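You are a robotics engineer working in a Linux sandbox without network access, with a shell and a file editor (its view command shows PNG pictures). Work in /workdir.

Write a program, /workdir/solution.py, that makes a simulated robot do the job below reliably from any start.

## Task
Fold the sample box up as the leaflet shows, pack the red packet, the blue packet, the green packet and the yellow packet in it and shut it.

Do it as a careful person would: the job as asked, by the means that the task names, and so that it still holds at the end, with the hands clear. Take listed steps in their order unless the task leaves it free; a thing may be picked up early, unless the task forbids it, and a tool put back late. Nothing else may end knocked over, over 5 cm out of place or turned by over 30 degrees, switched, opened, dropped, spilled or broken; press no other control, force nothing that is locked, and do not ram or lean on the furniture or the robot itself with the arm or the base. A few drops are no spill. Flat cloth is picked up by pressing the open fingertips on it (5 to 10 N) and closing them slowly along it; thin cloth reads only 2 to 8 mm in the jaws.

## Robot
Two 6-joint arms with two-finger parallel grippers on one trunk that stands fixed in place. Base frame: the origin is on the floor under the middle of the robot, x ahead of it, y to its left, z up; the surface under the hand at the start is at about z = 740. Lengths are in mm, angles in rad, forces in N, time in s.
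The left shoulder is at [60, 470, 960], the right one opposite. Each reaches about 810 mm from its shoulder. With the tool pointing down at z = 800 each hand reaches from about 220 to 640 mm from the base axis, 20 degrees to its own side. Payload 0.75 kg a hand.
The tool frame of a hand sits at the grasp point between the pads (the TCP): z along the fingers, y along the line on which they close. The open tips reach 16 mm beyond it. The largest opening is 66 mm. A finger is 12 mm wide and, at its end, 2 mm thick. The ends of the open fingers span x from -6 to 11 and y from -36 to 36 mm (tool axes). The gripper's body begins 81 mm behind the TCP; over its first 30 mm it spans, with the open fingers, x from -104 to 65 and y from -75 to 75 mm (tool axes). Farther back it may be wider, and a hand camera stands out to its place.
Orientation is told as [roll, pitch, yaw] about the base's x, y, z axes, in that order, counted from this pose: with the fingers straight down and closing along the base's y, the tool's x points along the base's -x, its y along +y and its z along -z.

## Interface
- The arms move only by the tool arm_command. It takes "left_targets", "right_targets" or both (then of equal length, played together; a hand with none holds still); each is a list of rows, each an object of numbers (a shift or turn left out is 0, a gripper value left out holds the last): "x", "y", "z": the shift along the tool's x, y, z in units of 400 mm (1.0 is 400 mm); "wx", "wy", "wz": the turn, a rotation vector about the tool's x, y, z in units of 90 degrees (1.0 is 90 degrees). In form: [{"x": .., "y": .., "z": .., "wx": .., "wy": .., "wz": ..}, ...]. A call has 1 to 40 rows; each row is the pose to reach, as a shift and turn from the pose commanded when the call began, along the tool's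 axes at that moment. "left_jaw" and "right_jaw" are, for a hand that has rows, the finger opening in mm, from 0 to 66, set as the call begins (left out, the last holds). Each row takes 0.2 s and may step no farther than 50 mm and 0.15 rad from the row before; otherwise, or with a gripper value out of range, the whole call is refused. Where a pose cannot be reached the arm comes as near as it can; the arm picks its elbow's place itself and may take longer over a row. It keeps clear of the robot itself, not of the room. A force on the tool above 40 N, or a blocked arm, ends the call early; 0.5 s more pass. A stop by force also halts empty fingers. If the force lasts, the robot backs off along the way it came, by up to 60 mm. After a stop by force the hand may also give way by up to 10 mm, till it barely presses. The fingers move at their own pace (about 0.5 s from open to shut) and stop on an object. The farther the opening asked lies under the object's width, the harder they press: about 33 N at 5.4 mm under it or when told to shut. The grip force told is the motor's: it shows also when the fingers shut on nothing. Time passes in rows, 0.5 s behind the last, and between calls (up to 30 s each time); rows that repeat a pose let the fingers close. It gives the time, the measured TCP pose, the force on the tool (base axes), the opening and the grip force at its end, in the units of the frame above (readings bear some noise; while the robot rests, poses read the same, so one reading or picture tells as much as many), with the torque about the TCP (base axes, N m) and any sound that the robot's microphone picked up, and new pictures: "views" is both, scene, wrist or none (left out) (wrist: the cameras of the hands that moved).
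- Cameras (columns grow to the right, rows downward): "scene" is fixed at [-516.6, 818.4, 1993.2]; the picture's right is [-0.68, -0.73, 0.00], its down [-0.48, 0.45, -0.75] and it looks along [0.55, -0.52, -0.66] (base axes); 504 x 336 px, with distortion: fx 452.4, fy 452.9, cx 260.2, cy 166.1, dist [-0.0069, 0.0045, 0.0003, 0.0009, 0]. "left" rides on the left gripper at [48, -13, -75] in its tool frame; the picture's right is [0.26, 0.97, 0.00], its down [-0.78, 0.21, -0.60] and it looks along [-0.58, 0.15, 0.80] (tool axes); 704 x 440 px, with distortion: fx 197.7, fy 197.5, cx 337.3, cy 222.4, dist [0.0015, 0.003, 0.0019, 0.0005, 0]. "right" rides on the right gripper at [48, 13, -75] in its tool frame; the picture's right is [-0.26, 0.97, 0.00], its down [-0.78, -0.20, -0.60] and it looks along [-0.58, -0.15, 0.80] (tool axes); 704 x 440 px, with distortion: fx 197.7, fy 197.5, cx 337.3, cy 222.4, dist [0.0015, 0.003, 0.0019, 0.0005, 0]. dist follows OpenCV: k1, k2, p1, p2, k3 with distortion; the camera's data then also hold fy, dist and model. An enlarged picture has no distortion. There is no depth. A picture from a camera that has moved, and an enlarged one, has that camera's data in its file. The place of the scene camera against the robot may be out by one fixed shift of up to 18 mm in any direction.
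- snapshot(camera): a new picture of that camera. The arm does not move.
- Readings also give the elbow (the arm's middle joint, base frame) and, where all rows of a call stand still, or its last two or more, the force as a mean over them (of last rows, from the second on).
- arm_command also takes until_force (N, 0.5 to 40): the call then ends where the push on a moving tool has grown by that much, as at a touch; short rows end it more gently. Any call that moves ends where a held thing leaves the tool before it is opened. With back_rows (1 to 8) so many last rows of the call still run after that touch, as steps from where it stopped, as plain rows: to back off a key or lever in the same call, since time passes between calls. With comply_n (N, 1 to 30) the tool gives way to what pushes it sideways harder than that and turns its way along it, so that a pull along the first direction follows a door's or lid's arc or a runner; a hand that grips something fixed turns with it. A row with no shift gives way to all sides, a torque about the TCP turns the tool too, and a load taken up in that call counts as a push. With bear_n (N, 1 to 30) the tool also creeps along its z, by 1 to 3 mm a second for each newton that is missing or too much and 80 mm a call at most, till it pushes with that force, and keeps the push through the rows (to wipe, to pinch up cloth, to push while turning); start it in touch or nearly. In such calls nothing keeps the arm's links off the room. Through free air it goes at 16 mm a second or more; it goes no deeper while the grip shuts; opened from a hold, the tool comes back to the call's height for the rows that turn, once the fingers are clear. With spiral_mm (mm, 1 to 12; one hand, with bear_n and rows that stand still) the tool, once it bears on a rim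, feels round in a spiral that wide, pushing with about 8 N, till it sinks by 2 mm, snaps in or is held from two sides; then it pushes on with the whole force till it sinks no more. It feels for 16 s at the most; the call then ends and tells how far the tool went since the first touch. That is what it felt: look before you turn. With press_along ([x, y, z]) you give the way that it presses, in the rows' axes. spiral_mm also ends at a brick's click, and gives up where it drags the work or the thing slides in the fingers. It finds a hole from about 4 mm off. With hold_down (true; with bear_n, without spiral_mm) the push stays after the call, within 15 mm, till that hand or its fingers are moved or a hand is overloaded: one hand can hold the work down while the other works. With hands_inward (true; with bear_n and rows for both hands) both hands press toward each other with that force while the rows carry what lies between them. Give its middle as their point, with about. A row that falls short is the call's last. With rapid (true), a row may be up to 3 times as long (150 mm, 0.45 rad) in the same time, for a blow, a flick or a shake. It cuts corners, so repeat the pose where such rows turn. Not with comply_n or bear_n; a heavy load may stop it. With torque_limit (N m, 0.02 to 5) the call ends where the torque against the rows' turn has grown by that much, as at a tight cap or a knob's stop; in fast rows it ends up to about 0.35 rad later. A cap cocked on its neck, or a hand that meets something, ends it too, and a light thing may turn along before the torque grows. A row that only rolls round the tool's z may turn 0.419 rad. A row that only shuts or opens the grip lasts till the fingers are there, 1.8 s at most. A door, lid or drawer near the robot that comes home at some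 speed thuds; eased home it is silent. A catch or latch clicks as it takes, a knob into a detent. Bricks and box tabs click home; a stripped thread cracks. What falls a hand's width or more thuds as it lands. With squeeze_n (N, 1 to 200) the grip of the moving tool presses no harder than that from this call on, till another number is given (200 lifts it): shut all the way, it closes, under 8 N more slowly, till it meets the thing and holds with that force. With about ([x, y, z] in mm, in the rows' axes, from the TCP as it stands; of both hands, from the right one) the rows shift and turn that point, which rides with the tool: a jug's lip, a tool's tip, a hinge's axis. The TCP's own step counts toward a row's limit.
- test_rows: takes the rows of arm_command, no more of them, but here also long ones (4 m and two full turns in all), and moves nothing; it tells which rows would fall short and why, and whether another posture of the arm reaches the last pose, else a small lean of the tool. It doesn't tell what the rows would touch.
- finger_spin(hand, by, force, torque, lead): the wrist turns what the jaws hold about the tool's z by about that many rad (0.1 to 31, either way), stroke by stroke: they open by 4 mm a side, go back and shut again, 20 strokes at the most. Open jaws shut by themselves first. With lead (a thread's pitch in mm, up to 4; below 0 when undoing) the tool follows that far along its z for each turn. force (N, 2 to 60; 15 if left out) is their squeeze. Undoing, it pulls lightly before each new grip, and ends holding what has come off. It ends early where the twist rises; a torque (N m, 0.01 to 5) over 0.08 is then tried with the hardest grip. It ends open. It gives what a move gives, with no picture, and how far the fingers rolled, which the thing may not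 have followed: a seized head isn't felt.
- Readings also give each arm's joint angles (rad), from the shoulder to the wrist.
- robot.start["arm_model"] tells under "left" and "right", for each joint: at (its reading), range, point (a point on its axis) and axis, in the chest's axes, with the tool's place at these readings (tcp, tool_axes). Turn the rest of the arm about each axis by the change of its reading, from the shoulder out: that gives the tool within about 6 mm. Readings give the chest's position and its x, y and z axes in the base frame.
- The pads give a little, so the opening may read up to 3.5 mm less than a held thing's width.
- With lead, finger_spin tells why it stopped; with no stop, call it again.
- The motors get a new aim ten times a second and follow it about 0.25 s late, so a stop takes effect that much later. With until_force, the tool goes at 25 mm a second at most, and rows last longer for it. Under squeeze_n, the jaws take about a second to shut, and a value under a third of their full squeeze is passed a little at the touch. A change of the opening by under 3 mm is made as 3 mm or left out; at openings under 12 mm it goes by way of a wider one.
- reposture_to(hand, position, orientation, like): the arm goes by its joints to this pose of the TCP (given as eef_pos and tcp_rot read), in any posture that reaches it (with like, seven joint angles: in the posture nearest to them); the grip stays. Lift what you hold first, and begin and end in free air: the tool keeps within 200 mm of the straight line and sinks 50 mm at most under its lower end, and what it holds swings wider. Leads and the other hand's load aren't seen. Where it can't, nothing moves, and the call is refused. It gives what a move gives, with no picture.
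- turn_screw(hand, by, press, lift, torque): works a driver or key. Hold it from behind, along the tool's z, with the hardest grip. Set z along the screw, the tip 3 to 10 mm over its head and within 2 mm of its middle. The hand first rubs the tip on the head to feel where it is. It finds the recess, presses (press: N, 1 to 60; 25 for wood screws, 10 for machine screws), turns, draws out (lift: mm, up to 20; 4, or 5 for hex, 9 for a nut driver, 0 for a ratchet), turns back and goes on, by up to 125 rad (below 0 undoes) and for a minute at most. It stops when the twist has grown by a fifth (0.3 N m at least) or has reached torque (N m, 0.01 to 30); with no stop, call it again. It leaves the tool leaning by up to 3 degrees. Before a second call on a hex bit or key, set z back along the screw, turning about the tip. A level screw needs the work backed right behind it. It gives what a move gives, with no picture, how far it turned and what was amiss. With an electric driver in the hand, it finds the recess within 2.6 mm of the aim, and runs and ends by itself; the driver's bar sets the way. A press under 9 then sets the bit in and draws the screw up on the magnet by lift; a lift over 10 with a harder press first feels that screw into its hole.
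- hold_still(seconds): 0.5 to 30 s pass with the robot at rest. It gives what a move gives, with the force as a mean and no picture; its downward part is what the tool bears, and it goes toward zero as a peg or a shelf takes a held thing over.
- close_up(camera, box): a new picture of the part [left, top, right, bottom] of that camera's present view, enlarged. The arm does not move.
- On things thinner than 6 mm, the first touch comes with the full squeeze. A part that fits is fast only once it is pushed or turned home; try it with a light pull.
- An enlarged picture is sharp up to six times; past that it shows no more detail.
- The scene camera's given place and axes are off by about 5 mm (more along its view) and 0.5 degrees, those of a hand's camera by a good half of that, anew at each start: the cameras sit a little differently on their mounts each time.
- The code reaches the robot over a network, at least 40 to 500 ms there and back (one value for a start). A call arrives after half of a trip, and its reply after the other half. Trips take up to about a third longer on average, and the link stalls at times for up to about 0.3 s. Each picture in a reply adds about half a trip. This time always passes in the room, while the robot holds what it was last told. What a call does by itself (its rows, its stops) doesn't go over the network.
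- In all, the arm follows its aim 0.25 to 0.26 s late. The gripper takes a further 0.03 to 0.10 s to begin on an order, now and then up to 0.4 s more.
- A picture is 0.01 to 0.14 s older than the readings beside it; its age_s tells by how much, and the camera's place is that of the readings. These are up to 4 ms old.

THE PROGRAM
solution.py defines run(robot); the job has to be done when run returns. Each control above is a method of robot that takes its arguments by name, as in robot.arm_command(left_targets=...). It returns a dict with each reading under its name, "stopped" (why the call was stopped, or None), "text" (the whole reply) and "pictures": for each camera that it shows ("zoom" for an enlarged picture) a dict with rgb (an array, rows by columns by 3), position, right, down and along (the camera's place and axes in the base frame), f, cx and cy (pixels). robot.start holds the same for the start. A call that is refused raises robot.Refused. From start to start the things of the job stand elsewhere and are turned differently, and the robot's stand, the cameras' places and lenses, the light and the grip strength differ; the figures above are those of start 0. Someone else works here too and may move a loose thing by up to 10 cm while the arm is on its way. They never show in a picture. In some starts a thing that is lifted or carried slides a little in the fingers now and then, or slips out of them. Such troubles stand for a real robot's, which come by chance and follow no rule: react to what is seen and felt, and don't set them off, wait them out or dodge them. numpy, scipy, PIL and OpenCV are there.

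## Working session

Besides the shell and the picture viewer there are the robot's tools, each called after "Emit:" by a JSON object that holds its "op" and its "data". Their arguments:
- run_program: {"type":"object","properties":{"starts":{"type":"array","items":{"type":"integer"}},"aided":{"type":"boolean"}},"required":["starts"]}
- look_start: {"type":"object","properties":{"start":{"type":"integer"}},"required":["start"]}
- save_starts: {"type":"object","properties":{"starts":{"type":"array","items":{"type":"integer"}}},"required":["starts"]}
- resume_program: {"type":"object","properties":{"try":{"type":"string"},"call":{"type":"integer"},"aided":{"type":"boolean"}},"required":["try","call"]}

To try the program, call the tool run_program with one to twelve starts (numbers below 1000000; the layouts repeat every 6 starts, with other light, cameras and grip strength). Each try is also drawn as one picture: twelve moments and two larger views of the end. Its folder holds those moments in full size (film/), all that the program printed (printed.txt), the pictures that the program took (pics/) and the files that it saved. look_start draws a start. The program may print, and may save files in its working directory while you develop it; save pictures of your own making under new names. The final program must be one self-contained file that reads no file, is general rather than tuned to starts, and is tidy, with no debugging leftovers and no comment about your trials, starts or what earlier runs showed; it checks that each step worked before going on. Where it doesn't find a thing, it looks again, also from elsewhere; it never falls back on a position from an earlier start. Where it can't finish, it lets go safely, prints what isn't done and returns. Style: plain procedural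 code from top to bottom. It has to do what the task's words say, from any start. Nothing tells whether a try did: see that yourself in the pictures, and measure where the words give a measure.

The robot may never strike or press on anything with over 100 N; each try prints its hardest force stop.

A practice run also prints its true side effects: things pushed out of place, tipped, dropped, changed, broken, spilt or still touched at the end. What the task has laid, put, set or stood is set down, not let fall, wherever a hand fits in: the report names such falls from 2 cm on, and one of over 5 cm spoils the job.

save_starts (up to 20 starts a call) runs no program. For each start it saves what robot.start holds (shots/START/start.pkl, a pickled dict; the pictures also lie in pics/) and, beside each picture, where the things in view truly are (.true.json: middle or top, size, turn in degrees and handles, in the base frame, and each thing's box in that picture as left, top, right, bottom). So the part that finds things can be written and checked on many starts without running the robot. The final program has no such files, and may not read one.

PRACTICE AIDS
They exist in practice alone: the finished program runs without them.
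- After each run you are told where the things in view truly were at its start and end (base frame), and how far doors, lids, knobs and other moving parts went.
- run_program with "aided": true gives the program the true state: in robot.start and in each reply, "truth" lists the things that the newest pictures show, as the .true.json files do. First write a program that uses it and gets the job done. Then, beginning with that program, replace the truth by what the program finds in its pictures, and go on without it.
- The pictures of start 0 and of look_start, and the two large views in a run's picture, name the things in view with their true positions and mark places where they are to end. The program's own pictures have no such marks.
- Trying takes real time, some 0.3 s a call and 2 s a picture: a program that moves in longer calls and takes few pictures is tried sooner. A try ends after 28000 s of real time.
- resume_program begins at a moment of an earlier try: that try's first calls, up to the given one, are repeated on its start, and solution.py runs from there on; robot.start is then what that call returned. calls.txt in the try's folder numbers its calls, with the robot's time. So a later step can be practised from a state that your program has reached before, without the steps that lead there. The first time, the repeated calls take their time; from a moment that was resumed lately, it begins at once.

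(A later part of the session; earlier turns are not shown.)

```bash
cd /workdir && cat dev/s1.py
```

```text
"""Folds the sample box, packs the four packets in it and shuts it.

Lengths are in mm. A pose is a 4x4 matrix; a hand's pose is that of the point between its fingertips.
The box frame sits in the middle of the floor panel, with y towards the lid and x across.
"""
import itertools

import cv2
import numpy as np
from scipy.optimize import least_squares
from scipy.spatial.transform import Rotation

rad, inv, norm = np.radians, np.linalg.inv, np.linalg.norm
HANDS = ("left", "right")
COLOURS = ("red", "blue", "green", "yellow")
TABLE = 740.0
DOWN = np.array([0, 0, -1.0])

link = {"clicks": 0}                # the robot, its last reply and the clicks that it has heard
arms = {h: {} for h in HANDS}       # calibration and present command of each arm
box = {"place": None, "angle": {}}  # x, y and yaw of the box; the angle of each crease in degrees
packets = {}                        # pose and size of each packet


# ---------------------------------------------------------------- geometry

def rx(a):
    c, s = np.cos(a), np.sin(a)
    return np.array([[1, 0, 0], [0, c, -s], [0, s, c]])


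def ry(a):
    c, s = np.cos(a), np.sin(a)
    return np.array([[c, 0, s], [0, 1, 0], [-s, 0, c]])


def rz(a):
    c, s = np.cos(a), np.sin(a)
    return np.array([[c, -s, 0], [s, c, 0], [0, 0, 1]])


def pose(axes, position=(0, 0, 0)):
    m = np.eye(4)
    m[:3, :3], m[:3, 3] = axes, position
    return m


def shift(x=0, y=0, z=0):
    return pose(np.eye(3), (x, y, z))


def moved(m, points):
    return np.asarray(points, float) @ m[:3, :3].T + m[:3, 3]


def twist(v, about=np.zeros(3)):
    """The motion that turns by the rotation vector v[3:] about a point and shifts by v[:3]."""
    r = Rotation.from_rotvec(v[3:6]).as_matrix()
    return pose(r, v[:3] + about - r @ about)


def turn(axis, degrees, about):
    return twist(np.r_[0, 0, 0, axis * rad(degrees)], about)


def diff(a, b):
    return np.r_[a[:3, 3] - b[:3, 3], Rotation.from_matrix(a[:3, :3] @ b[:3, :3].T).as_rotvec()]


def blend(a, b, part):
    return twist(diff(b, a) * part, a[:3, 3]) @ a


def tool(position, pointing, closing):
    z = np.array(pointing, float) / norm(pointing)
    y = np.array(closing, float) - z * np.dot(closing, z)
    y /= norm(y)
    return pose(np.column_stack([np.cross(y, z), y, z]), position)


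def between(a, b, degrees):
    return a * np.cos(rad(degrees)) + b * np.sin(rad(degrees))


# ---------------------------------------------------------------- the arms

SHOULDER = {"left": np.array([60, 470, 960.0]), "right": np.array([60, -470, 960.0])}
MIRROR = {"left": -1, "right": 1}
UPPER_ARM, FOREARM, WRIST_TO_TCP, TCP_TO_TIP = np.array([59.6, 0, 300.0]), 300.0, 199.75, 16.0
LOWEST = np.array([-3.054, -1.815, 0.035, -3.054, -1.8326, -3.054])
HIGHEST = np.array([3.054, 1.2217, 3.107, 3.054, 2.199, 3.054])
STIFFNESS = np.array([55, 280, 240, 80, 120, 30.0])  # N m per rad
UPRIGHT = np.diag([-1.0, 1, -1])
BENCH = np.array([430, 0, TABLE])
# Expected size of the errors in six joint readings, the camera's mount and the arm's mount.
CALIBRATION_SPREAD = np.r_[.025, .012, .012, .06, .04, .06, 2.5, 2.5, 2.5, .004, .004, .004,
                           15, 15, 4, .006, .006, .04]


def linkage(h, q):
    """The TCP pose, the joint axes and a point on each axis."""
    s = MIRROR[h]
    r1 = rz(s * q[0])
    r2 = r1 @ ry(q[1])
    r3 = r2 @ ry(q[2])
    r4 = r3 @ rz(s * q[3])
    r5 = r4 @ ry(q[4])
    elbow = SHOULDER[h] + r2 @ UPPER_ARM
    wrist = elbow + r3[:, 2] * FOREARM
    axes = np.array([s * r1[:, 2], r1[:, 1], r2[:, 1], s * r3[:, 2], r4[:, 1], s * r5[:, 2]])
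    points = np.array([SHOULDER[h], SHOULDER[h], elbow, wrist, wrist, wrist])
    return pose(r5 @ rz(s * q[5]), wrist + r5[:, 2] * WRIST_TO_TCP), axes, points


def forward(h, q):
    return linkage(h, q)[0]


def jacobian(h, q):
    tcp, axes, points = linkage(h, q)
    return np.vstack([np.cross(axes, tcp[:3, 3] - points).T, axes.T])


def inverse(h, tcp):
    s, upper = MIRROR[h], norm(UPPER_ARM)
    x, y, z = tcp[:3, 3] - WRIST_TO_TCP * tcp[:3, 2] - SHOULDER[h]
    c = (x * x + y * y + z * z - upper ** 2 - FOREARM ** 2) / (2 * upper * FOREARM)
    if c > 1:
        return None
    waist, bend, crank = np.arctan2(y, x), np.arccos(c), np.arctan2(UPPER_ARM[0], UPPER_ARM[2])
    lift = np.arctan2(np.hypot(x, y), z) - np.arctan2(FOREARM * np.sin(bend), upper + FOREARM * c)
    w = (rz(waist) @ ry(lift + bend)).T @ tcp[:3, :3]
    return np.array([s * waist, lift - crank, bend + crank, s * np.arctan2(w[1, 2], w[0, 2]),
                     np.arccos(np.clip(w[2, 2], -1, 1)), s * np.arctan2(w[2, 1], -w[2, 0])])


def gravity(h, q):
    """The torque of the arm's own weight at each joint."""
    tcp, axes, points = linkage(h, q)
    masses = ((0.6 * points[2] + 0.4 * points[1], 0.8, 2), (0.5 * (points[2] + points[3]), 0.75, 3),
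              (points[3] + tcp[:3, 2] * 90, 0.8, 6))
    return sum((np.cross(centre - points, DOWN * 9.81e-3 * kg) * axes).sum(1) * (np.arange(6) < carriers)
               for centre, kg, carriers in masses)


def call(name, **arguments):
    reply = getattr(link["robot"], name)(**arguments)
    if "left_eef_pos" in reply:
        link["reply"] = reply
        link["clicks"] += sum(line.count("click") for line in reply["text"].split("\n") if line.startswith("heard"))
    return reply


def width(h):
    return link["reply"][h + "_width"]


def reading(h):
    reply = link["reply"]
    return pose(Rotation.from_euler("xyz", reply[h + "_tcp_rot"]).as_matrix() @ UPRIGHT, reply[h + "_eef_pos"])


def joints(h):
    """The joint readings, refined by the finer reading of the TCP."""
    q = np.array(link["reply"][h + "_joint angles"])[[0, 1, 3, 4, 5, 6]]
    weight = np.repeat([1 / 0.1, 1 / 0.0004], 3)
    j = jacobian(h, q) * weight[:, None]
    return q + np.linalg.solve(j.T @ j + np.eye(6) / 0.0007 ** 2, j.T @ (diff(reading(h), forward(h, q)) * weight))


def true_tcp(h, q, errors):
    return twist(errors[12:], BENCH) @ forward(h, q + errors[:6])


def camera_pose(h, q, errors):
    return true_tcp(h, q, errors) @ arms[h]["mount"] @ twist(errors[6:12])


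def tip_at(h, q):
    return true_tcp(h, q, arms[h]["errors"]) @ shift(z=TCP_TO_TIP)


def tip(h):
    return tip_at(h, joints(h))


def aim(h):
    return tip_at(h, arms[h]["q"])


def joints_for(h, target):
    """The joint readings at which the fingertips truly stand at the target."""
    arm = arms[h]
    q = inverse(h, arm["unmount"] @ target @ shift(z=-TCP_TO_TIP))
    return None if q is None else q - arm["errors"][:6]


def start_arms():
    for h, arm in arms.items():
        q = joints(h)
        # lag: friction band and sag of each joint, and the offset of the robot's own command frame
        lag = np.r_[3.5, 13, 8, 2, 2, 4.5, 0, 2.8, 3, 14, 5, 0, np.zeros(6)] / 1000
        spread = np.r_[1, 2, 2, 1, 1, 1.5, .01, .5, 1, 5, 5, .01, 3000, 3000, 4000, 4, 4, 4] / 1000
        arm.update(q=q, errors=np.zeros(18), unmount=np.eye(4), sightings=[], way=np.zeros(6), bias=np.zeros(6),
                   push=np.zeros(3), lag=lag, lag_cov=np.diag(spread ** 2),
                   mount=inv(reading(h)) @ picture_pose(link["reply"]["pictures"][h]),
                   sent=pose(UPRIGHT, forward(h, q - lag[6:12] * gravity(h, q))[:3, 3]))


def command(h):
    """The pose to command so that the soft joints reach their aim and exert the wanted push."""
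    arm = arms[h]
    q, lag = arm["q"], arm["lag"]
    tcp, axes, points = linkage(h, q)
    torque = np.cross(axes, moved(tcp, (0, 0, TCP_TO_TIP)) - points) @ arm["push"] / 1000
    lead = lag[:6] * arm["way"] - lag[6:12] * gravity(h, q) + arm["bias"] + torque / STIFFNESS
    return inv(twist(lag[12:], BENCH)) @ forward(h, q + lead)


def learn_lag(h):
    """Kalman update of the lag model from where a free move came to rest."""
    arm, q = arms[h], joints(h)
    use = np.abs(arm["way"]) > 0.99
    if q[2] < 0.5 or abs(q[4]) < 0.25 or not use.any():
        return
    lever = np.eye(6)
    lever[:3, 3:] = np.cross(np.eye(3), forward(h, q)[:3, 3] - BENCH).T
    model = np.hstack([np.diag(arm["way"]), -np.diag(gravity(h, q)), -np.linalg.solve(jacobian(h, q), lever)])[use]
    miss = (arm["q"] - q + arm["bias"])[use]
    noise = np.diag((np.array([2, 3, 5, 4, 4, 4])[use] / 1000) ** 2)
    cov = arm["lag_cov"]
    if miss @ np.linalg.solve(model @ cov @ model.T + noise, miss) > 25:
        cov[12:, 12:] += np.diag([15, 15, 15, .02, .02, .02]) ** 2
    gain = cov @ model.T @ inv(model @ cov @ model.T + noise)
    arm["lag"] = arm["lag"] + gain @ miss
    arm["lag_cov"] = cov - gain @ model @ cov


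def row(origin, target):
    step = diff(inv(origin) @ target, np.eye(4)) / np.repeat([400, np.pi / 2], 3)
    return dict(zip(("x", "y", "z", "wx", "wy", "wz"), step.tolist()))


def resume_after_stop(moving, stopped):
    """A stop or a row that fell short makes the measured pose the commanded one."""
    for h in HANDS if stopped else moving:
        arm, q = arms[h], joints(h)
        if h in moving:
            arm["q"] = q
        if stopped and arm["push"][2] > -6:
            sag = arm["lag"][6:12] * gravity(h, q)
            q = q - np.sign(sag) * np.maximum(np.abs(sag) - arm["lag"][:6], 0)
        arm["sent"] = inv(twist(arm["lag"][12:], BENCH)) @ forward(h, q)
        arm["lag_cov"][12:, 12:] += np.diag([6, 6, 6, .01, .01, .01]) ** 2
    holders = {h: [command(h)] * 2 for h in HANDS if h not in moving}
    if stopped and holders:
        send(holders)


def send(commands, **options):
    """Plays a list of commanded poses for each hand; returns why the move ended early, if it did."""
    rows = {h: [arms[h]["sent"]] for h in commands}
    for step in zip(*commands.values()):
        ends = {h: (rows[h][-1], target) for h, target in zip(commands, step)}
        parts = 1 + max(int(max(norm(d[:3]) / 46, norm(d[3:]) / 0.14)) for d in (diff(*e) for e in ends.values()))
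        for h in commands:
            rows[h] += [blend(*ends[h], (i + 1) / parts) for i in range(parts)]
    for first in range(1, len(rows[next(iter(rows))]), 40):
        batch = {h: rows[h][first:first + 40] for h in rows}
        targets = {h + "_targets": [row(arms[h]["sent"], p) for p in batch[h]] for h in batch}
        reply = call("arm_command", **targets, **options)
        for h in batch:
            arms[h]["sent"] = batch[h][-1]
        if reply["stopped"] or "short" in reply["text"]:
            log("STOP", reply["stopped"], [t for t in reply["text"].split("\n") if "short" in t])  #dev
            resume_after_stop(commands, reply["stopped"])
            return reply["stopped"] or "the arm fell short"
    return None


def go_together(paths, pushes=None, step=28, rate=0.1, rest=0, free=False, **options):
    """Moves the hands through equally long lists of poses, each with the given pushes."""
    pushes = pushes or {}
    commands = {h: [] for h in paths}
    for i in range(len(next(iter(paths.values())))):
        origin = {h: (aim(h), arms[h]["push"]) for h in paths}
        gaps = [diff(paths[h][i], origin[h][0]) for h in paths]
        parts = max(1, *[int(np.ceil(max(norm(d[:3]) / step, norm(d[3:]) / rate) - 1e-6)) for d in gaps])
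        for h, part in itertools.product(paths, np.arange(1, parts + 1) / parts):
            arm, (start, push) = arms[h], origin[h]
            q = joints_for(h, blend(start, paths[h][i], part))
            if q is None or (q < LOWEST).any() or (q > HIGHEST).any():
                for g in paths:
                    arms[g]["q"] = joints(g)
                raise RuntimeError(f"the {h} hand cannot reach there")
            change = q - arm["q"]
            arm["way"] = np.clip(arm["way"] + change / 0.002, -1, 1)
            arm["bias"] = arm["bias"] * np.exp(-np.abs(change).max() / 0.3)
            arm["q"] = q
            if h in pushes:
                arm["push"] = push + (pushes[h][i] - push) * part
            commands[h].append(command(h))
    early = send({h: c + c[-1:] * rest for h, c in commands.items()}, **options)
    if early and "held thing" in early:  # a flap that leaves the fingers does not end the move
        h = next(iter(paths))
        here = np.argmin([norm(diff(p, aim(h)) * np.repeat([1, 100], 3)) for p in paths[h]])
        on = min(here + 1, len(paths[h]) - 1)
        go_together({g: p[on:] for g, p in paths.items()}, {g: p[on:] for g, p in pushes.items()}, step, rate, rest)
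    elif early:
        raise RuntimeError(early)
    elif free:
        for h in paths:
            learn_lag(h)


def go(h, path, push=None, jaw=None, **options):
    """Moves one hand to a pose or through a list of poses."""
    path = path if isinstance(path, list) else [path]
    if jaw is not None:
        options[h + "_jaw"] = float(np.clip(jaw, 0, 66))
    go_together({h: path}, None if push is None else {h: np.broadcast_to(push, (len(path), 3))}, **options)


def set_jaw(h, opening, **options):
    send({h: [arms[h]["sent"]]}, **{h + "_jaw": float(np.clip(opening, 0, 66))}, **options)


def press(h, force):
    arm = arms[h]
    torque = jacobian(h, arm["q"])[:3].T @ force / 1000
    arm["push"], arm["way"] = force, np.where(np.abs(torque) > 0.3, np.sign(torque), arm["way"])
    send({h: [command(h)] * 2})


def wait(seconds):
    call("hold_still", seconds=seconds)


def travel(h, target, jaw=None):
    """Goes up, across by the joints above everything on the table, and down to the target."""
    height = max(TABLE + 110, obstacles()[:, 2].max(initial=0) + 45)

    def above(p):
        for part in np.linspace(1, 0, 6):
            raised = shift(z=part * max(0, height - p[2, 3])) @ p
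            q = joints_for(h, raised)
            if q is not None and q[4] > 0.1 and q[2] > 0.4:
                break
        if q is None:
            raise RuntimeError(f"the {h} hand cannot reach there")
        return raised, q

    (start, a), (_, b) = above(aim(h)), above(target)
    across = [tip_at(h, q) for q in np.linspace(a, b, int(np.abs(b - a).max() / 0.07) + 2)[1:]]
    go(h, [start] + across + [target], push=np.zeros(3), jaw=jaw, step=36, rate=0.12, free=True)


def lift_off(h, height=60):
    go(h, aim(h), push=np.zeros(3))
    go(h, shift(z=height) @ aim(h), free=True)
```

```bash
cd /workdir && cat dev/s2.py
```

```text
# ---------------------------------------------------------------- the box

HALF = 1.5  # half the thickness of the card


def mirrored(outline):
    return [(-x, y) for x, y in outline[::-1]]


def symmetric(half):
    return half + mirrored(half)


# name: (parent, point on the crease, direction of the crease, outline), all on the flat blank
PANELS = {
    "floor": (None, (0, 0), (1, 0), symmetric([(101.5, -81.5), (101.5, 81.5)])),
    "front": ("floor", (0, -81.5), (-1, 0), symmetric([(103, -131.5), (103, -81.5)])),
    "top": ("front", (0, -131.5), (-1, 0), symmetric([(99, -138), (99, -131.5)])),
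    "inner": ("top", (0, -138), (-1, 0), symmetric([(96, -187.5), (98.7, -138)])),
    "back": ("floor", (0, 81.5), (1, 0), symmetric([(101.5, 81.5), (101.5, 132)])),
    "lid": ("back", (0, 132), (1, 0), symmetric([(97, 132), (97, 284.5)])),
    "tuck": ("lid", (0, 284.5), (1, 0), symmetric([(91.7, 284.5), (80.3, 326)])),
}
for sign, end, flip in ((-1, "near", mirrored), (1, "far", list)):
    PANELS[f"{end} side"] = ("floor", (sign * 101.5, 0), (0, -sign),
                             flip([(101.5, -79), (151.7, -79), (151.7, 79), (101.5, 79)]))
    PANELS[f"{end} front ear"] = (f"{end} side", (0, -78.5), (-1, 0), flip(
        [(104.7, -139), (139.5, -139), (149.5, -119.3), (149.5, -78.5), (104.7, -78.5)]))
    PANELS[f"{end} back ear"] = (f"{end} side", (0, 78.5), (1, 0), flip(
        [(104.7, 78.5), (149.5, 78.5), (149.5, 115.8), (139.3, 135.5), (104.7, 135.5)]))
    PANELS[f"{end} wing"] = ("lid", (sign * 97, 0), (0, -sign), flip(
        [(97, 138), (105.7, 139.7), (113.3, 144.7), (122, 154.4), (131.2, 168.3), (139, 184.2), (139, 261.3),
         (97, 277.8)]))
    PANELS[f"{end} tab"] = ("inner", (0, -187.5), (-1, 0), flip(
        [(40, -190.7), (72, -190.7), (72, -187.5), (40, -187.5)]))
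NAMES = list(PANELS)
CREASES = [n for n in NAMES[1:] if "tab" not in n]


def with_children(name):
    return [name] + [c for n in NAMES if PANELS[n][0] == name for c in with_children(n)]


def rim(name, spacing):
    """Points along the outline of a panel, with the direction of the outline at each."""
    corners = np.array(PANELS[name][3], float)
    points = []
    for a, b in zip(corners, np.roll(corners, -1, 0)):
        count = max(1, int(norm(b - a) / spacing))
        points += [np.r_[a + (b - a) * (i + 0.5) / count, (b - a) / norm(b - a)] for i in range(count)]
    return np.array(points)


def on_panel(name, points):
    corners = np.array(PANELS[name][3], float)
    edges = np.roll(corners, -1, 0) - corners
    return (((points[:, None] - corners) * edges[:, ::-1] * (1, -1)).sum(-1) < 0).all(1)


def box_frame(place=None):
    x, y, yaw = box["place"] if place is None else place
    return pose(rz(yaw), (x, y, TABLE + HALF))


def in_box(x, y, z=HALF):
    return moved(box_frame(), (x, y, z))


def panel_frames(angles=None, place=None):
    """For each panel, the motion from the flat blank to the table, with some crease angles replaced."""
    angle = {**box["angle"], **(angles or {})}
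    frames = {"floor": box_frame(place)}
    for name in NAMES[1:]:
        parent, point, (ax, ay), _ = PANELS[name]
        a, point = rad(angle.get(name, 0)), np.r_[point, 0]
        r = rx(ax * a) if ax else ry(ay * a)
        frames[name] = frames[parent] @ pose(r, point - r @ point)
    return frames


def crease(name, along=0, frames=None):
    """A point on a crease, its direction, and the outward and inward directions of the parent panel."""
    parent, point, direction, _ = PANELS[name]
    frame = (frames or panel_frames())[parent]
    axis, up = frame[:3, :2] @ direction, frame[:3, 2]
    return moved(frame, np.r_[point + along * np.abs(direction), 0]), axis, np.cross(up, axis), up


RIM = np.vstack([np.column_stack([rim(n, 4), np.full(len(rim(n, 4)), i)]) for i, n in enumerate(NAMES)])
SLABS = {n: np.array([(x, y, z) for x, y in PANELS[n][3] for z in (-HALF, HALF)]) for n in NAMES}
CARRIES = np.array([[n in with_children(c) for c in CREASES] for n in NAMES])


def packet_corners(packet):
    unit = np.array(list(itertools.product((-0.5, 0.5), (-0.5, 0.5), (0, 1))))
    return moved(packet["pose"], unit * packet["size"])


def obstacles(but=()):
    """Points on everything that stands up from the table."""
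    frames = panel_frames()
    points = np.vstack([moved(frames[n], np.vstack([np.c_[rim(n, 25)[:, :2], np.zeros(len(rim(n, 25)))], SLABS[n]]))
                        for n in NAMES if n not in but] + [packet_corners(p) for p in packets.values()])
    return points[points[:, 2] > TABLE + 8]


# ---------------------------------------------------------------- seeing

def picture_pose(picture):
    axes = np.column_stack([picture["right"], picture["down"], picture["along"]])
    return pose(Rotation.from_matrix(axes).as_matrix(), picture["position"])


def make_view(picture, camera):
    """A picture with its camera pose and its colours, balanced on the teal cloth of the table."""
    rgb = cv2.GaussianBlur(picture["rgb"].astype(np.float32), (0, 0), 0.8) + 4
    red, green, blue = np.moveaxis(rgb, 2, 0)
    warm, sandy, lit = np.log(red / green), np.log(green / blue), rgb.max(2) > 28
    cloth = (warm < -0.18) & (np.abs(sandy) < 0.25) & lit
    if cloth.mean() > 0.03:
        warm, sandy = warm - np.median(warm[cloth]) - 0.32, sandy - np.median(sandy[cloth]) + 0.05
    card = (warm > 0.12) & (sandy > 0.21) & lit
    cloth = (warm < -0.08) & (np.abs(sandy - 0.05) < 0.24) & lit
    masks = {"red": (warm > 0.8) & (sandy < 0.22), "blue": (warm < -0.12) & (sandy < -0.24),
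             "green": (warm < -0.3) & (sandy > 0.25), "yellow": (warm < 0.45) & (sandy > 0.95)}
    return {"picture": picture, "camera": camera, "contrast": red - green,
            "tone": card.astype(np.float32) - cloth, **{c: mask & lit for c, mask in masks.items()}}


def take_view(name):
    picture = call("snapshot", camera=name)["pictures"][name]
    camera = camera_pose(name, joints(name), arms[name]["errors"]) if name in HANDS else picture_pose(picture)
    return make_view(picture, camera)


def project(view, points):
    """Pixels of points, and the points in the camera's frame."""
    p, camera = view["picture"], view["camera"]
    local = (points - camera[:3, 3]) @ camera[:3, :3]
    x, y = (np.clip(local[..., i] / np.maximum(local[..., 2], 1), -20, 20) for i in (0, 1))
    k1, k2, p1, p2, k3 = p.get("dist", np.zeros(5))
    r = np.minimum(x * x + y * y, 6)
    gain = 1 + r * (k1 + r * (k2 + r * k3))
    x, y = x * gain + 2 * p1 * x * y + p2 * (r + 2 * x * x), y * gain + p1 * (r + 2 * y * y) + 2 * p2 * x * y
    return np.stack([p["cx"] + p["f"] * x, p["cy"] + p.get("fy", p["f"]) * y], -1), local


def sample(image, pixels, smooth=False):
    """Values of an image at pixels; zero outside it."""
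    if smooth:
        return cv2.remap(image, pixels.astype(np.float32), None, cv2.INTER_LINEAR, borderMode=cv2.BORDER_REPLICATE)
    u, v = np.moveaxis(np.rint(pixels).astype(int), -1, 0)
    rows, columns = image.shape
    return image[v % rows, u % columns] * ((u >= 0) & (u < columns) & (v >= 0) & (v < rows))


def render(view, frames, names=NAMES, mask=None):
    """The mask of the pixels that the panels cover."""
    mask = np.zeros(view["tone"].shape, np.uint8) if mask is None else mask.copy()
    for name in names:
        corners = SLABS[name]
        halves = (corners + np.roll(corners, 2, 0)) / 2
        pixels, local = project(view, moved(frames[name], np.vstack([corners, halves])))
        if (local[:, 2] > 5).sum() > 3:
            cv2.fillConvexPoly(mask, cv2.convexHull(np.int32(pixels[local[:, 2] > 5] * 16)), 1, shift=4)
    return mask


def silhouette(view, frames):
    """Points on the outline of the box as a camera sees it: panel, position, pixel and outward direction."""
    panel = RIM[:, 4].astype(int)
    m = np.array([frames[n] for n in NAMES])[panel]
    middle = np.einsum("nij,nj->ni", m[:, :3, :2], RIM[:, :2]) + m[:, :3, 3]
    along, face = np.einsum("nij,nj->ni", m[:, :3, :2], RIM[:, 2:4]), m[:, :3, 2]
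    pixel = project(view, middle)[0]
    out = (project(view, middle + along)[0] - pixel)[:, ::-1] * (1, -1)
    out /= norm(out, axis=1, keepdims=True) + 1e-9

    def outwards(direction):
        return np.sign(((project(view, middle + direction)[0] - pixel) * out).sum(1))[:, None]

    out *= outwards(np.cross(along, face))
    points = middle + face * HALF * outwards(face)
    pixel, local = project(view, points)
    keep = (local[:, 2] > 25) & (pixel > 4).all(1) & (pixel < np.array(view["tone"].shape[::-1]) - 5).all(1)
    keep &= sample(render(view, frames), pixel + 2.2 * out) == 0
    return panel[keep], points[keep], pixel[keep], out[keep]


def match_edges(view, frames, reach):
    """For each outline point, the nearest place within reach where card gives way to cloth."""
    panel, points, pixel, out = silhouette(view, frames)
    if not len(panel):
        return panel, points, pixel, out
    offsets = np.arange(-reach - 3, reach + 4.0)
    lines = pixel[:, None] + offsets[:, None] * out[:, None]
    profile, tone = sample(view["contrast"], lines, smooth=True), sample(view["tone"], lines)
    slope = profile[:, :-2] - profile[:, 2:]
    before, here, after = slope[:, 1:-3], slope[:, 2:-2], slope[:, 3:-1]
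    edge = (here >= before) & (here > after) & (here > 0.4 * (profile[:, :-6] - profile[:, 6:]))
    edge &= (tone[:, :-6] > 0) & (tone[:, 6:] < 0)
    at = np.arange(len(panel)), np.where(edge, np.abs(offsets[3:-3]), np.inf).argmin(1)
    fraction = 0.5 * (before - after)[at] / np.minimum((before - 2 * here + after)[at], -1e-6)
    found, seen = edge.any(1), pixel + (offsets[3:-3][at[1]] + fraction)[:, None] * out
    return panel[found], points[found], seen[found], out[found]


def fit(views, reaches, place_spread, angle_spread, camera_spread):
    """Adjusts the box and the cameras until the outline meets the edges in the pictures.

    The spreads tell how far each may be off. Returns the information matrix and the misses in pixels.
    """
    shared = 3 + len(CREASES)
    spread = np.r_[place_spread, place_spread, place_spread / 150, rad([angle_spread.get(n, 0) for n in CREASES]),
                   np.tile(np.repeat(camera_spread, 3), len(views))] + 1e-6
    change, prior = np.zeros(len(spread)), np.diag(spread ** -2.0)
    for reach in reaches:
        frames = panel_frames()
        pivots, axes = np.array([crease(n, 0, frames)[:2] for n in CREASES]).transpose(1, 0, 2)
        slopes, misses = [], []
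        for i, view in enumerate(views):
            panel, points, seen, out = match_edges(view, frames, reach)
            pixel, local = project(view, points)
            camera, depth = view["camera"], local[:, 2:]
            pull = np.c_[out, -(out * local[:, :2]).sum(1, keepdims=True) / depth] @ camera[:3, :3].T
            pull *= view["picture"]["f"] / depth
            j = np.zeros((len(points), len(spread)))
            j[:, :2], j[:, 2] = pull[:, :2], np.cross(points - frames["floor"][:3, 3], pull)[:, 2]
            j[:, 3:shared] = (np.cross(axes, points[:, None] - pivots) * pull[:, None]).sum(-1) * CARRIES[panel]
            j[:, shared + 6 * i:shared + 6 * i + 6] = -np.c_[pull, np.cross(points - camera[:3, 3], pull)]
            slopes.append(j)
            misses.append(((pixel - seen) * out).sum(1))
        j, miss, step = np.vstack(slopes), np.concatenate(misses), np.zeros(len(spread))
        for narrowing in (3, 4.5, 6, 7.5):
            scale = max(reach / narrowing, 0.5)
            weight = 1 / (1 + ((miss + j @ step) / scale) ** 2) ** 2 / scale ** 2
            information = j.T @ (j * weight[:, None]) + prior
            step = -np.linalg.solve(information, j.T @ (weight * miss) + prior @ change)
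        change += step
        box["place"] = box["place"] + step[:3]
        for name, d in zip(CREASES, np.degrees(step[3:shared])):
            box["angle"][name] = box["angle"].get(name, 0) + d
        for view, d in zip(views, step[shared:].reshape(-1, 6)):
            view["camera"] = twist(d, view["camera"][:3, 3]) @ view["camera"]
    return information, np.abs(miss + j @ step)


def mismatch(views):
    """The share of the visible outline that has cloth inside it or card outside it."""
    good = bad = 0
    for view in views:
        frames = panel_frames()
        _, points, pixel, out = silhouette(view, frames)
        margin = (2 + 3 * view["picture"]["f"] / project(view, points)[1][:, 2:]) * out
        inside, outside = sample(view["tone"], pixel - margin), sample(view["tone"], pixel + margin)
        clear = sample(cv2.dilate(render(view, frames), np.ones((3, 3))), pixel + margin) == 0
        good += (clear & (inside > 0) & (outside < 0)).sum()
        bad += (clear & (inside == outside) & (inside != 0)).sum()
    return (bad + 1) / (good + bad + 1)


def search_place(views, reach, step, yaw_reach, yaw_step, loose=()):
    """Tries a grid of places for the one that has card inside the panels and cloth around them."""
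    frames, swung = panel_frames(), [c for n in loose for c in with_children(n)]
    rims = {n: rim(n, 22) for n in CREASES + ["floor"] if n not in swung and n != "top"}
    inside, outside = (np.vstack([moved(frames[n], np.c_[r[:, :2] + d * r[:, :1:-1] * (-1, 1), 0 * r[:, 0]])
                                  for n, r in rims.items()]) for d in (4, -6))
    probes = []
    for view in views:
        covered = sum(render(view, panel_frames({n: a for n in loose})) for a in (0, 45, 90))
        clear = outside[sample(covered, project(view, outside)[0]) == 0]
        probes.append((view, np.vstack([inside, clear]), np.r_[np.ones(len(inside)), -np.ones(len(clear))]))
    offsets = np.array([(x, y, 0.0) for x, y in itertools.product(range(-reach, reach + 1, step), repeat=2)])
    best = (-np.inf, None)
    for degrees in range(-yaw_reach, yaw_reach + 1, yaw_step):
        spin = turn(-DOWN, degrees, frames["floor"][:3, 3])
        score = sum(sample(view["tone"], project(view, moved(spin, points) + offsets[:, None])[0]) @ wanted
                    for view, points, wanted in probes) - norm(offsets, axis=1) / 40 - abs(degrees) / 60
        if score.max() > best[0]:
            best = (score.max(), offsets[score.argmax()] + (0, 0, rad(degrees)))
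    box["place"] = box["place"] + best[1]


def search_angle(views, name):
    """Tries all angles of a crease for the one whose outline covers card and spares cloth."""
    swung, now = with_children(name), box["angle"].get(name, 0)
    still = [render(v, panel_frames(), [n for n in NAMES if n not in swung]) for v in views]

    def score(a):
        frames = panel_frames({name: a})
        return sum(v["tone"][render(v, frames, swung, mask) > 0].sum() for v, mask in zip(views, still)) - abs(a - now) / 2

    box["angle"][name] = max([now, *range(0, 121, 4)], key=score)


def refit(views, loose=()):
    """Finds the box anew, where the named creases may have turned by any amount."""
    search_place(views, 24, 4, 6, 2, loose)
    for name in list(loose) * min(len(loose), 2):
        search_angle(views, name)
    fit(views, (8, 5), 6, {n: 5 for n in loose}, (0.1, 0.0003))
    for name in loose:
        search_angle(views, name)
    fit(views, (5, 4, 3, 2), 3, {n: 4 if n in loose else 0.4 for n in CREASES}, (0.15, 0.0004))


def camera_at(h, position, target):
    """The pose that puts a hand's camera at a position, with the target in the part not hidden by the fingers."""
    sight = target - position
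    p = tool(position, sight, np.cross(sight, DOWN))
    return p @ pose(ry(rad(7)) @ rz(rad(-15 * MIRROR[h]))) @ shift(-48, -13 * MIRROR[h], 91)


def post(h):
    """The pose from which a hand looks along the box, out of the other hand's way."""
    stand, target = ((0, 395), (0, 190)) if h == "left" else ((0, -255), (0, -50))
    away = np.maximum(in_box(*stand)[:2] - SHOULDER[h][:2], (240, -np.inf))
    position = SHOULDER[h][:2] + away * min(1, 490 / norm(away))
    return camera_at(h, np.r_[position, TABLE + 375], in_box(*target))


def park(h):
    if norm(diff(aim(h), post(h)) * np.repeat([1, 300], 3)) > 40:
        travel(h, post(h), jaw=6)


def look(*loose, hands=HANDS):
    """Takes the hands to their posts and finds the box, where the named creases may have turned."""
    for h in sorted(hands, key=lambda h: aim(h)[2, 3]):
        park(h)
    views = [take_view(h) for h in hands]
    keep(views, loose)  #dev
    refit(views, loose)
    if mismatch(views) > 0.15:
        log("  search wide", mismatch(views))  #dev
        search_place(views, 144, 12, 42, 6, loose)
        refit(views, loose)
    compare("look", mismatch(views))  #dev
    return views


def glance(h):
    """Refines the place of the box from where a hand stands."""
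    views, before = [take_view(h)], box["place"]
    keep(views, ())  #dev
    fit(views, (10, 6, 3, 2), 0.6, {n: 0.3 for n in CREASES}, (0.1, 0.0003))
    compare("  glance", mismatch(views), box["place"] - before)  #dev
    if mismatch(views) > 0.4:
        raise RuntimeError("the box is not where it was")


def find_blank():
    """Finds the flat blank anywhere on the table."""
    box["place"] = np.array([420.0, 0, 0])
    views = [make_view(link["robot"].start["pictures"][h], camera_pose(h, joints(h), arms[h]["errors"])) for h in HANDS]
    for h, y in (("right", -400), ("left", 400)):
        travel(h, tool((300, y, 1000), DOWN, (0, 1, 0)), jaw=66)
    scene = take_view("scene")
    search_place([scene] + views, 340, 20, 70, 7)
    search_place([scene], 36, 6, 9, 3)
    fit([scene], (6, 4, 3, 2), 10, {}, (0, 0))
    compare("blank", mismatch([scene]))  #dev


def calibrate_view(h):
    """Sights the flat blank and solves for the errors of the arm from all its sightings so far."""
    arm, view = arms[h], take_view(h)
    keep([view], ("cal", h, joints(h)))  #dev
    information, miss = fit([view], (30, 30, 20, 12, 8, 5, 3, 2)[2 * (len(arm["sightings"]) > 2):], 0, {}, (12, 0.07))
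    if (miss < 1).sum() < 60 or (miss < 1).mean() < 0.8:
        log("cal BAD", h, len(miss), (miss < 1).sum())  #dev
        return
    cov = 9 * inv(information)[-6:, -6:] + np.diag(np.repeat([0.2, 0.001], 3)) ** 2
    arm["sightings"].append((joints(h), view["camera"], np.linalg.cholesky(inv(cov)).T))

    def misses(x):
        return np.concatenate([weight @ diff(camera_pose(h, q, x * CALIBRATION_SPREAD), camera)
                               for q, camera, weight in arm["sightings"]])

    x = arm["errors"] / CALIBRATION_SPREAD
    for tolerance in (1e9, 1e9, 30, 30):
        r = misses(x)
        j = np.column_stack([(misses(x + e * 1e-3) - r) / 1e-3 for e in np.eye(18)])
        weight = np.repeat(1 / (1 + (r.reshape(-1, 6) ** 2).sum(1) / tolerance), 6)
        x = x - np.linalg.solve(j.T @ (j * weight[:, None]) + np.eye(18), j.T @ (weight * r) + x)
    arm["errors"] = x * CALIBRATION_SPREAD
    arm["unmount"] = inv(twist(arm["errors"][12:], BENCH))
    arm["chi"] = (misses(x).reshape(-1, 6) ** 2).sum(1)  #dev


def outward(h, point):
    away = (point - SHOULDER[h]) * (1, 1, 0)
    return away / norm(away)


def calibrate():
    """Learns where the fingertips and cameras truly are, with the flat blank as the ruler."""
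    spots = (((-70, 60, 150), 5, 0, 0), ((-110, 120, 90), 25, 0.3, -60), ((-20, 90, 110), 15, -0.3, 50),
             ((20, 0, 130), 40, 0, -30), ((-100, -20, 100), 10, 0.25, -85), ((-60, 50, 70), 35, -0.25, 25))
    for h in HANDS:
        s = -MIRROR[h]
        park(h)
        calibrate_view(h)
        for (x, y, z), lean, sideways, roll in spots:
            point = moved(box_frame(), (x, s * y - 40 * (s < 0), z))
            away, closing = outward(h, point), rz(box["place"][2] + rad(s * roll))[:, 1]
            for more in range(0, 60, 5):
                target = tool(point, between(DOWN, away, lean + more) + s * sideways * np.cross(away, DOWN), closing)
                q = joints_for(h, target)
                if q is not None and q[2] > 0.65:
                    travel(h, target)
                    calibrate_view(h)
                    break
        park(h)
        calibrate_view(h)
        log("cal", h, arms[h]["chi"], arms[h]["errors"][:6] * 1000, arms[h]["errors"][6:9], arms[h]["errors"][12:15])  #dev
        if len(arms[h]["sightings"]) < 4:
            raise RuntimeError("the blank could not be seen well enough")
    # The blank was first placed by the scene camera; what both arms agree on is that camera's error.
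    common = twist(-np.mean([arms[h]["errors"][12:] for h in HANDS], 0) * (1, 1, 0, 0, 0, 1), BENCH)
    for arm in arms.values():
        mount = common @ twist(arm["errors"][12:], BENCH)
        arm["errors"][12:], arm["unmount"] = diff(mount @ shift(*BENCH), shift(*BENCH)), inv(mount)
    frame = common @ box_frame()
    box["place"] = np.r_[frame[:2, 3], np.arctan2(frame[1, 0], frame[0, 0])]


PACKET_SIZES = ((76, 47, 26), (76, 26, 47), (47, 26, 76))  # lying flat, on a side, on an end
DIRECTIONS = np.array([(np.cos(a), np.sin(a)) for a in np.arange(24) * np.pi / 12])


def find_packet(colour, view):
    """Fits a cuboid round the patch of a colour; returns it with its miss in mm, or None."""
    picture, camera = view["picture"], view["camera"]
    count, labels = cv2.connectedComponents(cv2.dilate(view[colour].astype(np.uint8), np.ones((7, 7))))
    fits = []
    for label in range(1, count):
        pixels = np.argwhere((labels == label) & view[colour])[:, ::-1]
        ray = camera[:3, :3] @ np.r_[(pixels.mean(0) - (picture["cx"], picture["cy"])) / picture["f"], 1]
        depth = (TABLE + 18 - camera[2, 3]) / ray[2]
        middle, scale = camera[:3, 3] + depth * ray, depth / picture["f"]
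        if depth < 0 or len(pixels) * scale ** 2 < 300 or norm((middle - BENCH)[:2] * (1.4, 1)) > 600:
            continue
        extent = (pixels @ DIRECTIONS.T).max(0) + 0.5

        def packet(x, size):
            return {"pose": pose(rz(x[2] / 40), (x[0], x[1], TABLE + 1)), "size": np.array(size)}

        def misses(x, size):
            return ((project(view, packet_corners(packet(x, size)))[0] @ DIRECTIONS.T).max(0) - extent) * scale

        for size, yaw in itertools.product(PACKET_SIZES, (0, 60, 120)):
            found = least_squares(misses, np.r_[middle[:2], 40 * rad(yaw)], args=(size,), loss="soft_l1", max_nfev=20)
            fits.append({**packet(found.x, size), "miss": np.abs(found.fun).mean() + 0.5 * (size[2] > 26)})
    return min(fits, key=lambda f: f["miss"], default=None)
```

```bash
cd /workdir && cat dev/s3.py
```

```text
# ---------------------------------------------------------------- planning

def hand_parts(jaw):
    """Boxes round the gripper's body, its camera and its finger carriers, in the fingertips' frame."""
    body, carriers = 52 + 0.35 * jaw, jaw / 2 + 34
    return np.array([[[-104, -body, -230], [65, body, -97]], [[22, -36, -115], [72, 36, -76]],
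                     [[-16, -carriers, -97], [16, carriers, -60]]])


def hand_points(p, jaw):
    grid = np.array(list(itertools.product(np.linspace(0, 1, 5), np.linspace(0, 1, 4), np.linspace(0, 1, 3))))
    fingers = [(3, s * jaw / 2, -d) for s in (-1, 1) for d in (0, 30)]
    return moved(p, np.vstack([low + grid * (high - low) for low, high in hand_parts(jaw)] + [fingers]))


BODY = np.array(list(itertools.product((-104, 65), (-1, 1), (-97, -127))) + [(0, 0, -216)])


def strain(h, p, jaw):
    """How near a pose is to the limits of the arm, to the table and to the robot's platform."""
    q, body = joints_for(h, p), moved(p, BODY * (1, 52 + 0.35 * jaw, 1))
    if q is None:
        return np.inf
    spare, ahead = np.minimum(q - LOWEST, HIGHEST - q).min(), body[body[:, 2] < 860, 0].min(initial=999)
    if q[2] < 0.55 or q[4] < 0.22 or abs(q[3]) > 2.4 or spare < 0.06 or body[:, 2].min() < TABLE + 8 or ahead < 178:
        return np.inf
    return np.maximum([3 - 3 * q[2], 2.5 - 5 * q[4], 1 - 5 * spare, abs(q[3]) - 1.5, (200 - ahead) / 30], 0).sum()


def risk(h, poses, jaw, points=np.zeros((0, 3))):
    """The worst strain, or nearness to the given points, over some poses."""
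    worst, parts = 0, hand_parts(jaw)
    for p in poses:
        worst = max(worst, strain(h, p, jaw))
        if worst == np.inf:
            break
        local = moved(inv(p), points)
        gap = np.maximum(parts[:, :1] - local, local - parts[:, 1:]).max(-1).min(initial=99)
        worst = max(worst, (max(0, 22 - gap) / 10) ** 2)
    return worst


def choose(cost, *options):
    """The cheapest combination of options."""
    best = min(itertools.product(*options), key=lambda o: cost(*o))
    log("  choose", cost.__qualname__.split(".")[0], best, round(cost(*best), 1))  #dev
    if cost(*best) > 12:
        raise RuntimeError("there is no room for the hand")
    return best


def towards(goal, count):
    """Motions that take the box from its place to another one."""
    here = box["place"]
    return [box_frame(here + (goal - here) * part) @ inv(box_frame()) for part in np.linspace(0, 1, count)]


def distance_to(goal):
    return norm((goal - box["place"]) * (1, 1, 200))


def set_down(h, target, jaw):
    travel(h, shift(z=25) @ target, jaw)
    go(h, shift(z=6) @ target, step=10, free=True)
    go(h, target, step=3)


# ---------------------------------------------------------------- moving the box

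def drag_blank(goal):
    """Slides the flat blank to a place with the fingertips of both hands."""
    spots = {"left": ((-40, 220), (-70, 170), (40, 180)), "right": ((-40, -107), (-75, -160), (40, -107))}
    force = 15

    def stance(h, spot, lean):
        away = outward(h, in_box(*spot))
        return tool(in_box(*spot), between(DOWN, away, lean), np.cross(away, DOWN)) @ shift(-9)

    for _ in range(4):
        if distance_to(goal) < 14:
            return
        paths = {}
        for h in HANDS:
            start = stance(h, *choose(lambda spot, lean: lean / 30 + spots[h].index(spot) / 4 + risk(
                h, [m @ stance(h, spot, lean) for m in towards(goal, 3)], 12), spots[h], range(5, 46, 5)))
            paths[h] = [m @ start for m in towards(goal, int(distance_to(goal) / 10) + 3)]
            set_down(h, start, 12)
            press(h, force * DOWN)
        headings = {h: np.diff([p[:3, 3] for p in paths[h]], axis=0) for h in HANDS}
        go_together({h: paths[h][1:] for h in HANDS},
                    {h: [force * (DOWN + 0.4 * d / norm(d)) for d in headings[h]] for h in HANDS}, rest=1)
        state("dragged")  #dev
        box["place"] = goal
        go_together({h: [tip(h)] for h in HANDS}, {h: [6 * DOWN] for h in HANDS})
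        for h in HANDS:
            lift_off(h)
        look()
    raise RuntimeError("the blank would not slide to the working place")


def across(name, along, lean, flip):
    """Tool poses round a crease: by the angle of the fingers, their distance from it and an outward offset."""
    point, axis, out, up = crease(name, along)

    def at(angle, reach, offset=0):
        radial, normal = between(out, up, angle), between(out, up, angle - 90)
        return tool(point + radial * reach + normal * offset, between(-radial, axis, lean), flip * normal) @ shift(-3)

    return at


def follow_pinch(h, name):
    """A pinched flap lies between the fingers, so they tell how far the box has shifted."""
    point, _, out, _ = crease(name)
    p = tip(h)
    box["place"] = box["place"] + np.r_[out[:2] * (p[:3, 1] @ (p[:3, 3] - point)) / (p[:3, 1] @ out), 0]


def take_wall(h, grip, squeeze=20):
    travel(h, grip @ shift(z=-50), jaw=36)
    go(h, grip, step=12, free=True)
    set_jaw(h, 0, squeeze_n=squeeze)
    state("  wall", h)  #dev
    if not 0.3 < width(h) < 8:
        raise RuntimeError("the fingers missed the wall")


def leave_wall(h):
    set_jaw(h, 36)
    go(h, aim(h) @ shift(z=-50), push=np.zeros(3), step=15, free=True)


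def carry(goal):
    """Slides the box to a place by its near wall."""
    name = "near side"
    for _ in range(3):
        if distance_to(goal) < 14:
            return
        angle, around = min(box["angle"][name], 87.5), obstacles([name])

        def cost(h, along, lean, flip):
            p = across(name, along, lean, flip)(angle, 25)
            return abs(lean) / 20 + abs(along) / 100 + max(
                risk(h, [p, p @ shift(z=-45)], 36, around), risk(h, [m @ p for m in towards(goal, 3)], 36))

        h, *style = choose(cost, HANDS, (0, -35, 35), (0, -10, 10, -20, 20), (1, -1))
        take_wall(h, across(name, *style)(angle, 25))
        follow_pinch(h, name)
        go(h, [m @ aim(h) for m in towards(goal, int(distance_to(goal) / 12) + 2)[1:]], rest=1)
        box["place"] = goal
        leave_wall(h)
        look()
    raise RuntimeError("the box would not slide to the working place")


# ---------------------------------------------------------------- folding flaps that lie flat

FLAPS = {"side": (50.0, (-55, -25, 0, 25, 55)), "wing": (42.0, (198, 222, 246)), "tuck": (41.5, (-60, -30, 0, 30, 60))}


def prise_up(name, squeeze):
    """Presses one fingertip beside the crease and tips the hand over it, so the other lifts the flap's edge."""
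    length, places = FLAPS[name[-4:]]
    angle, around = rad(box["angle"].get(name, 0)), obstacles(with_children(name))

    def arc(along, flip, jaw):
        at = across(name, along, 0, flip)
        foot = np.sqrt(min(jaw, 63) ** 2 - (length * np.sin(angle)) ** 2) - length * np.cos(angle)
        return lambda a: at(90 + a, between(HALF, foot, a) + 1, jaw / 2 + 0.3 + between(-foot, HALF, a))

    h, along, flip, top = choose(lambda h, along, flip, top: (54 - top) / 12 + risk(
        h, [arc(along, flip, 66)(a) for a in (0, top / 2, top)], 60, around), HANDS, places, (1, -1), (54, 48, 42))
    set_down(h, arc(along, flip, 66)(-2.4), 66)
    press(h, 12 * DOWN)
    set_jaw(h, 44, squeeze_n=5)
    state("  squeeze", h)  #dev
    at = arc(along, flip, max(width(h), length))
    go(h, at(0), push=30 * DOWN, rate=0.04)
    go(h, at(2), rate=0.02, squeeze_n=squeeze)
    state(f"  N{squeeze}", h)  #dev
    go(h, [at(a) for a in np.linspace(6, top, 12)], rate=0.08)
    state("  top", h)  #dev
    if link["reply"][h + "_grip_force"] > 3:
        wait(6)
    go(h, [at(a) for a in np.linspace(top, top - 15, 4)], push=12 * DOWN)
    set_jaw(h, 66)
    go(h, shift(z=40) @ at(top - 15), push=np.zeros(3), step=12)


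def overbend(name, wanted, place):
    """Takes a raised flap between the fingers and bends it far past upright, as card springs back."""
    length, places = FLAPS[name[-4:]]
    angle, around = box["angle"][name], obstacles(with_children(name))

    def grip(steeper):
        """Distance from the crease, offset and opening for fingers that stand steeper than the flap."""
        d, plane = rad(steeper), rad(angle + steeper)
        edge = length * np.sin(d) + HALF * np.cos(d)
        reach = max(18 * np.cos(d), (HALF + (edge + 8) * np.cos(plane)) / np.sin(plane),
                    (16 + 0.75 * edge / np.tan(plane)) * (steeper < 40))
        face = reach * np.tan(d) - HALF / np.cos(d)
        return reach, (edge + face) / 2, abs(edge - face)

    def plan(h, along, lean, flip, steeper):
        flat, plane = steeper < 40, angle + steeper
        if plane < 55 or flat and angle < 34:
            return np.inf, angle
        reach, offset, jaw = grip(steeper)
        at, (point, axis, _, _) = across(name, along, lean, flip), crease(name)
        worst = risk(h, [at(plane, reach, offset), shift(z=20) @ at(plane, reach + 45, offset)], 66, around)
        held, start = (at(plane, 22), plane) if flat else (at(plane, reach, offset), angle)
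        end, slide = start, towards(place, 2)[flat]
        while end < wanted and worst < np.inf:
            p = slide @ turn(axis, min(end + 8, wanted) - start, point) @ held
            further = risk(h, [p], 3 if flat else jaw, moved(slide, around))
            if further > 4:
                break
            end, worst = min(end + 8, wanted), max(worst, further)
        return worst + (wanted - end) / 12 + abs(lean) / 40 + steeper / 30, end

    style = choose(lambda *o: plan(*o)[0], HANDS, places[::2], (0, -12, 12), (1, -1), (0, 10, 20, 27, 34, 44, 50))
    h, steeper, end = style[0], style[-1], plan(*style)[1]
    flat, plane, at = steeper < 40, angle + steeper, across(name, *style[1:4])
    reach, offset, jaw = grip(steeper)
    wide = 0 if flat else 6
    travel(h, shift(z=20) @ at(plane, reach + 45, offset + wide), jaw + 29)
    go(h, at(plane, reach + 30, offset + wide), step=15, free=True)
    if not flat:
        go(h, at(plane, reach + 3, offset + wide), step=8)
        set_jaw(h, jaw + 14)
    go(h, at(plane, reach, offset), step=7)
    state("  around", h)  #dev
    set_jaw(h, 0 if flat else jaw - 12, squeeze_n=20 if flat else 12)
    state("  grip", h)  #dev
    held, start = aim(h), angle
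    if flat:
        follow_pinch(h, name)
        point, axis, _, _ = crease(name)
        start = np.clip(90, plane, end)
        upright = turn(axis, start - plane, point) @ tip(h)
        go(h, [turn(axis, (start - plane) / 2, point) @ tip(h)]
           + [m @ upright for m in towards(place, int(distance_to(place) / 10) + 2)], push=2 * DOWN)
        held, box["place"] = aim(h), place
    point, axis, _, _ = crease(name)

    def swing(a, b):
        return [turn(axis, x - start, point) @ held for x in np.linspace(a, b, int(abs(b - a) / 5) + 2)[1:]]

    go(h, swing(start, end), push=2 * DOWN)
    wait(10 if end > 120 else 4)
    state(f"  held {end:.0f}", h)  #dev
    back = swing(end, max(0.6 * end + 2, 60 if flat else start))
    go(h, list(itertools.takewhile(lambda p: strain(h, p, 30) < np.inf, back)) or back[:1], rest=1)
    set_jaw(h, width(h) + 26)
    go(h, shift(z=10) @ aim(h) @ shift(z=-45), push=np.zeros(3), step=12)
    return end


def stand_up(name, wanted, place):
    """Folds a side, a wing or the tuck until it stands nearly upright by itself."""
    squeezes = itertools.cycle((10.5, 12, 9, 13.5))
    for _ in range(12):
        before, bent = box["angle"].get(name, 0), 0
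        if before < 15:
            prise_up(name, next(squeezes))
        else:
            bent = overbend(name, wanted, place)
        look(name)
        log(name, f"{before:.0f} -> {box['angle'][name]:.0f}")  #dev
        if box["angle"][name] > 70 and (bent > wanted - 5 or before > 70):
            return
    raise RuntimeError(f"the {name} would not stand up")
```

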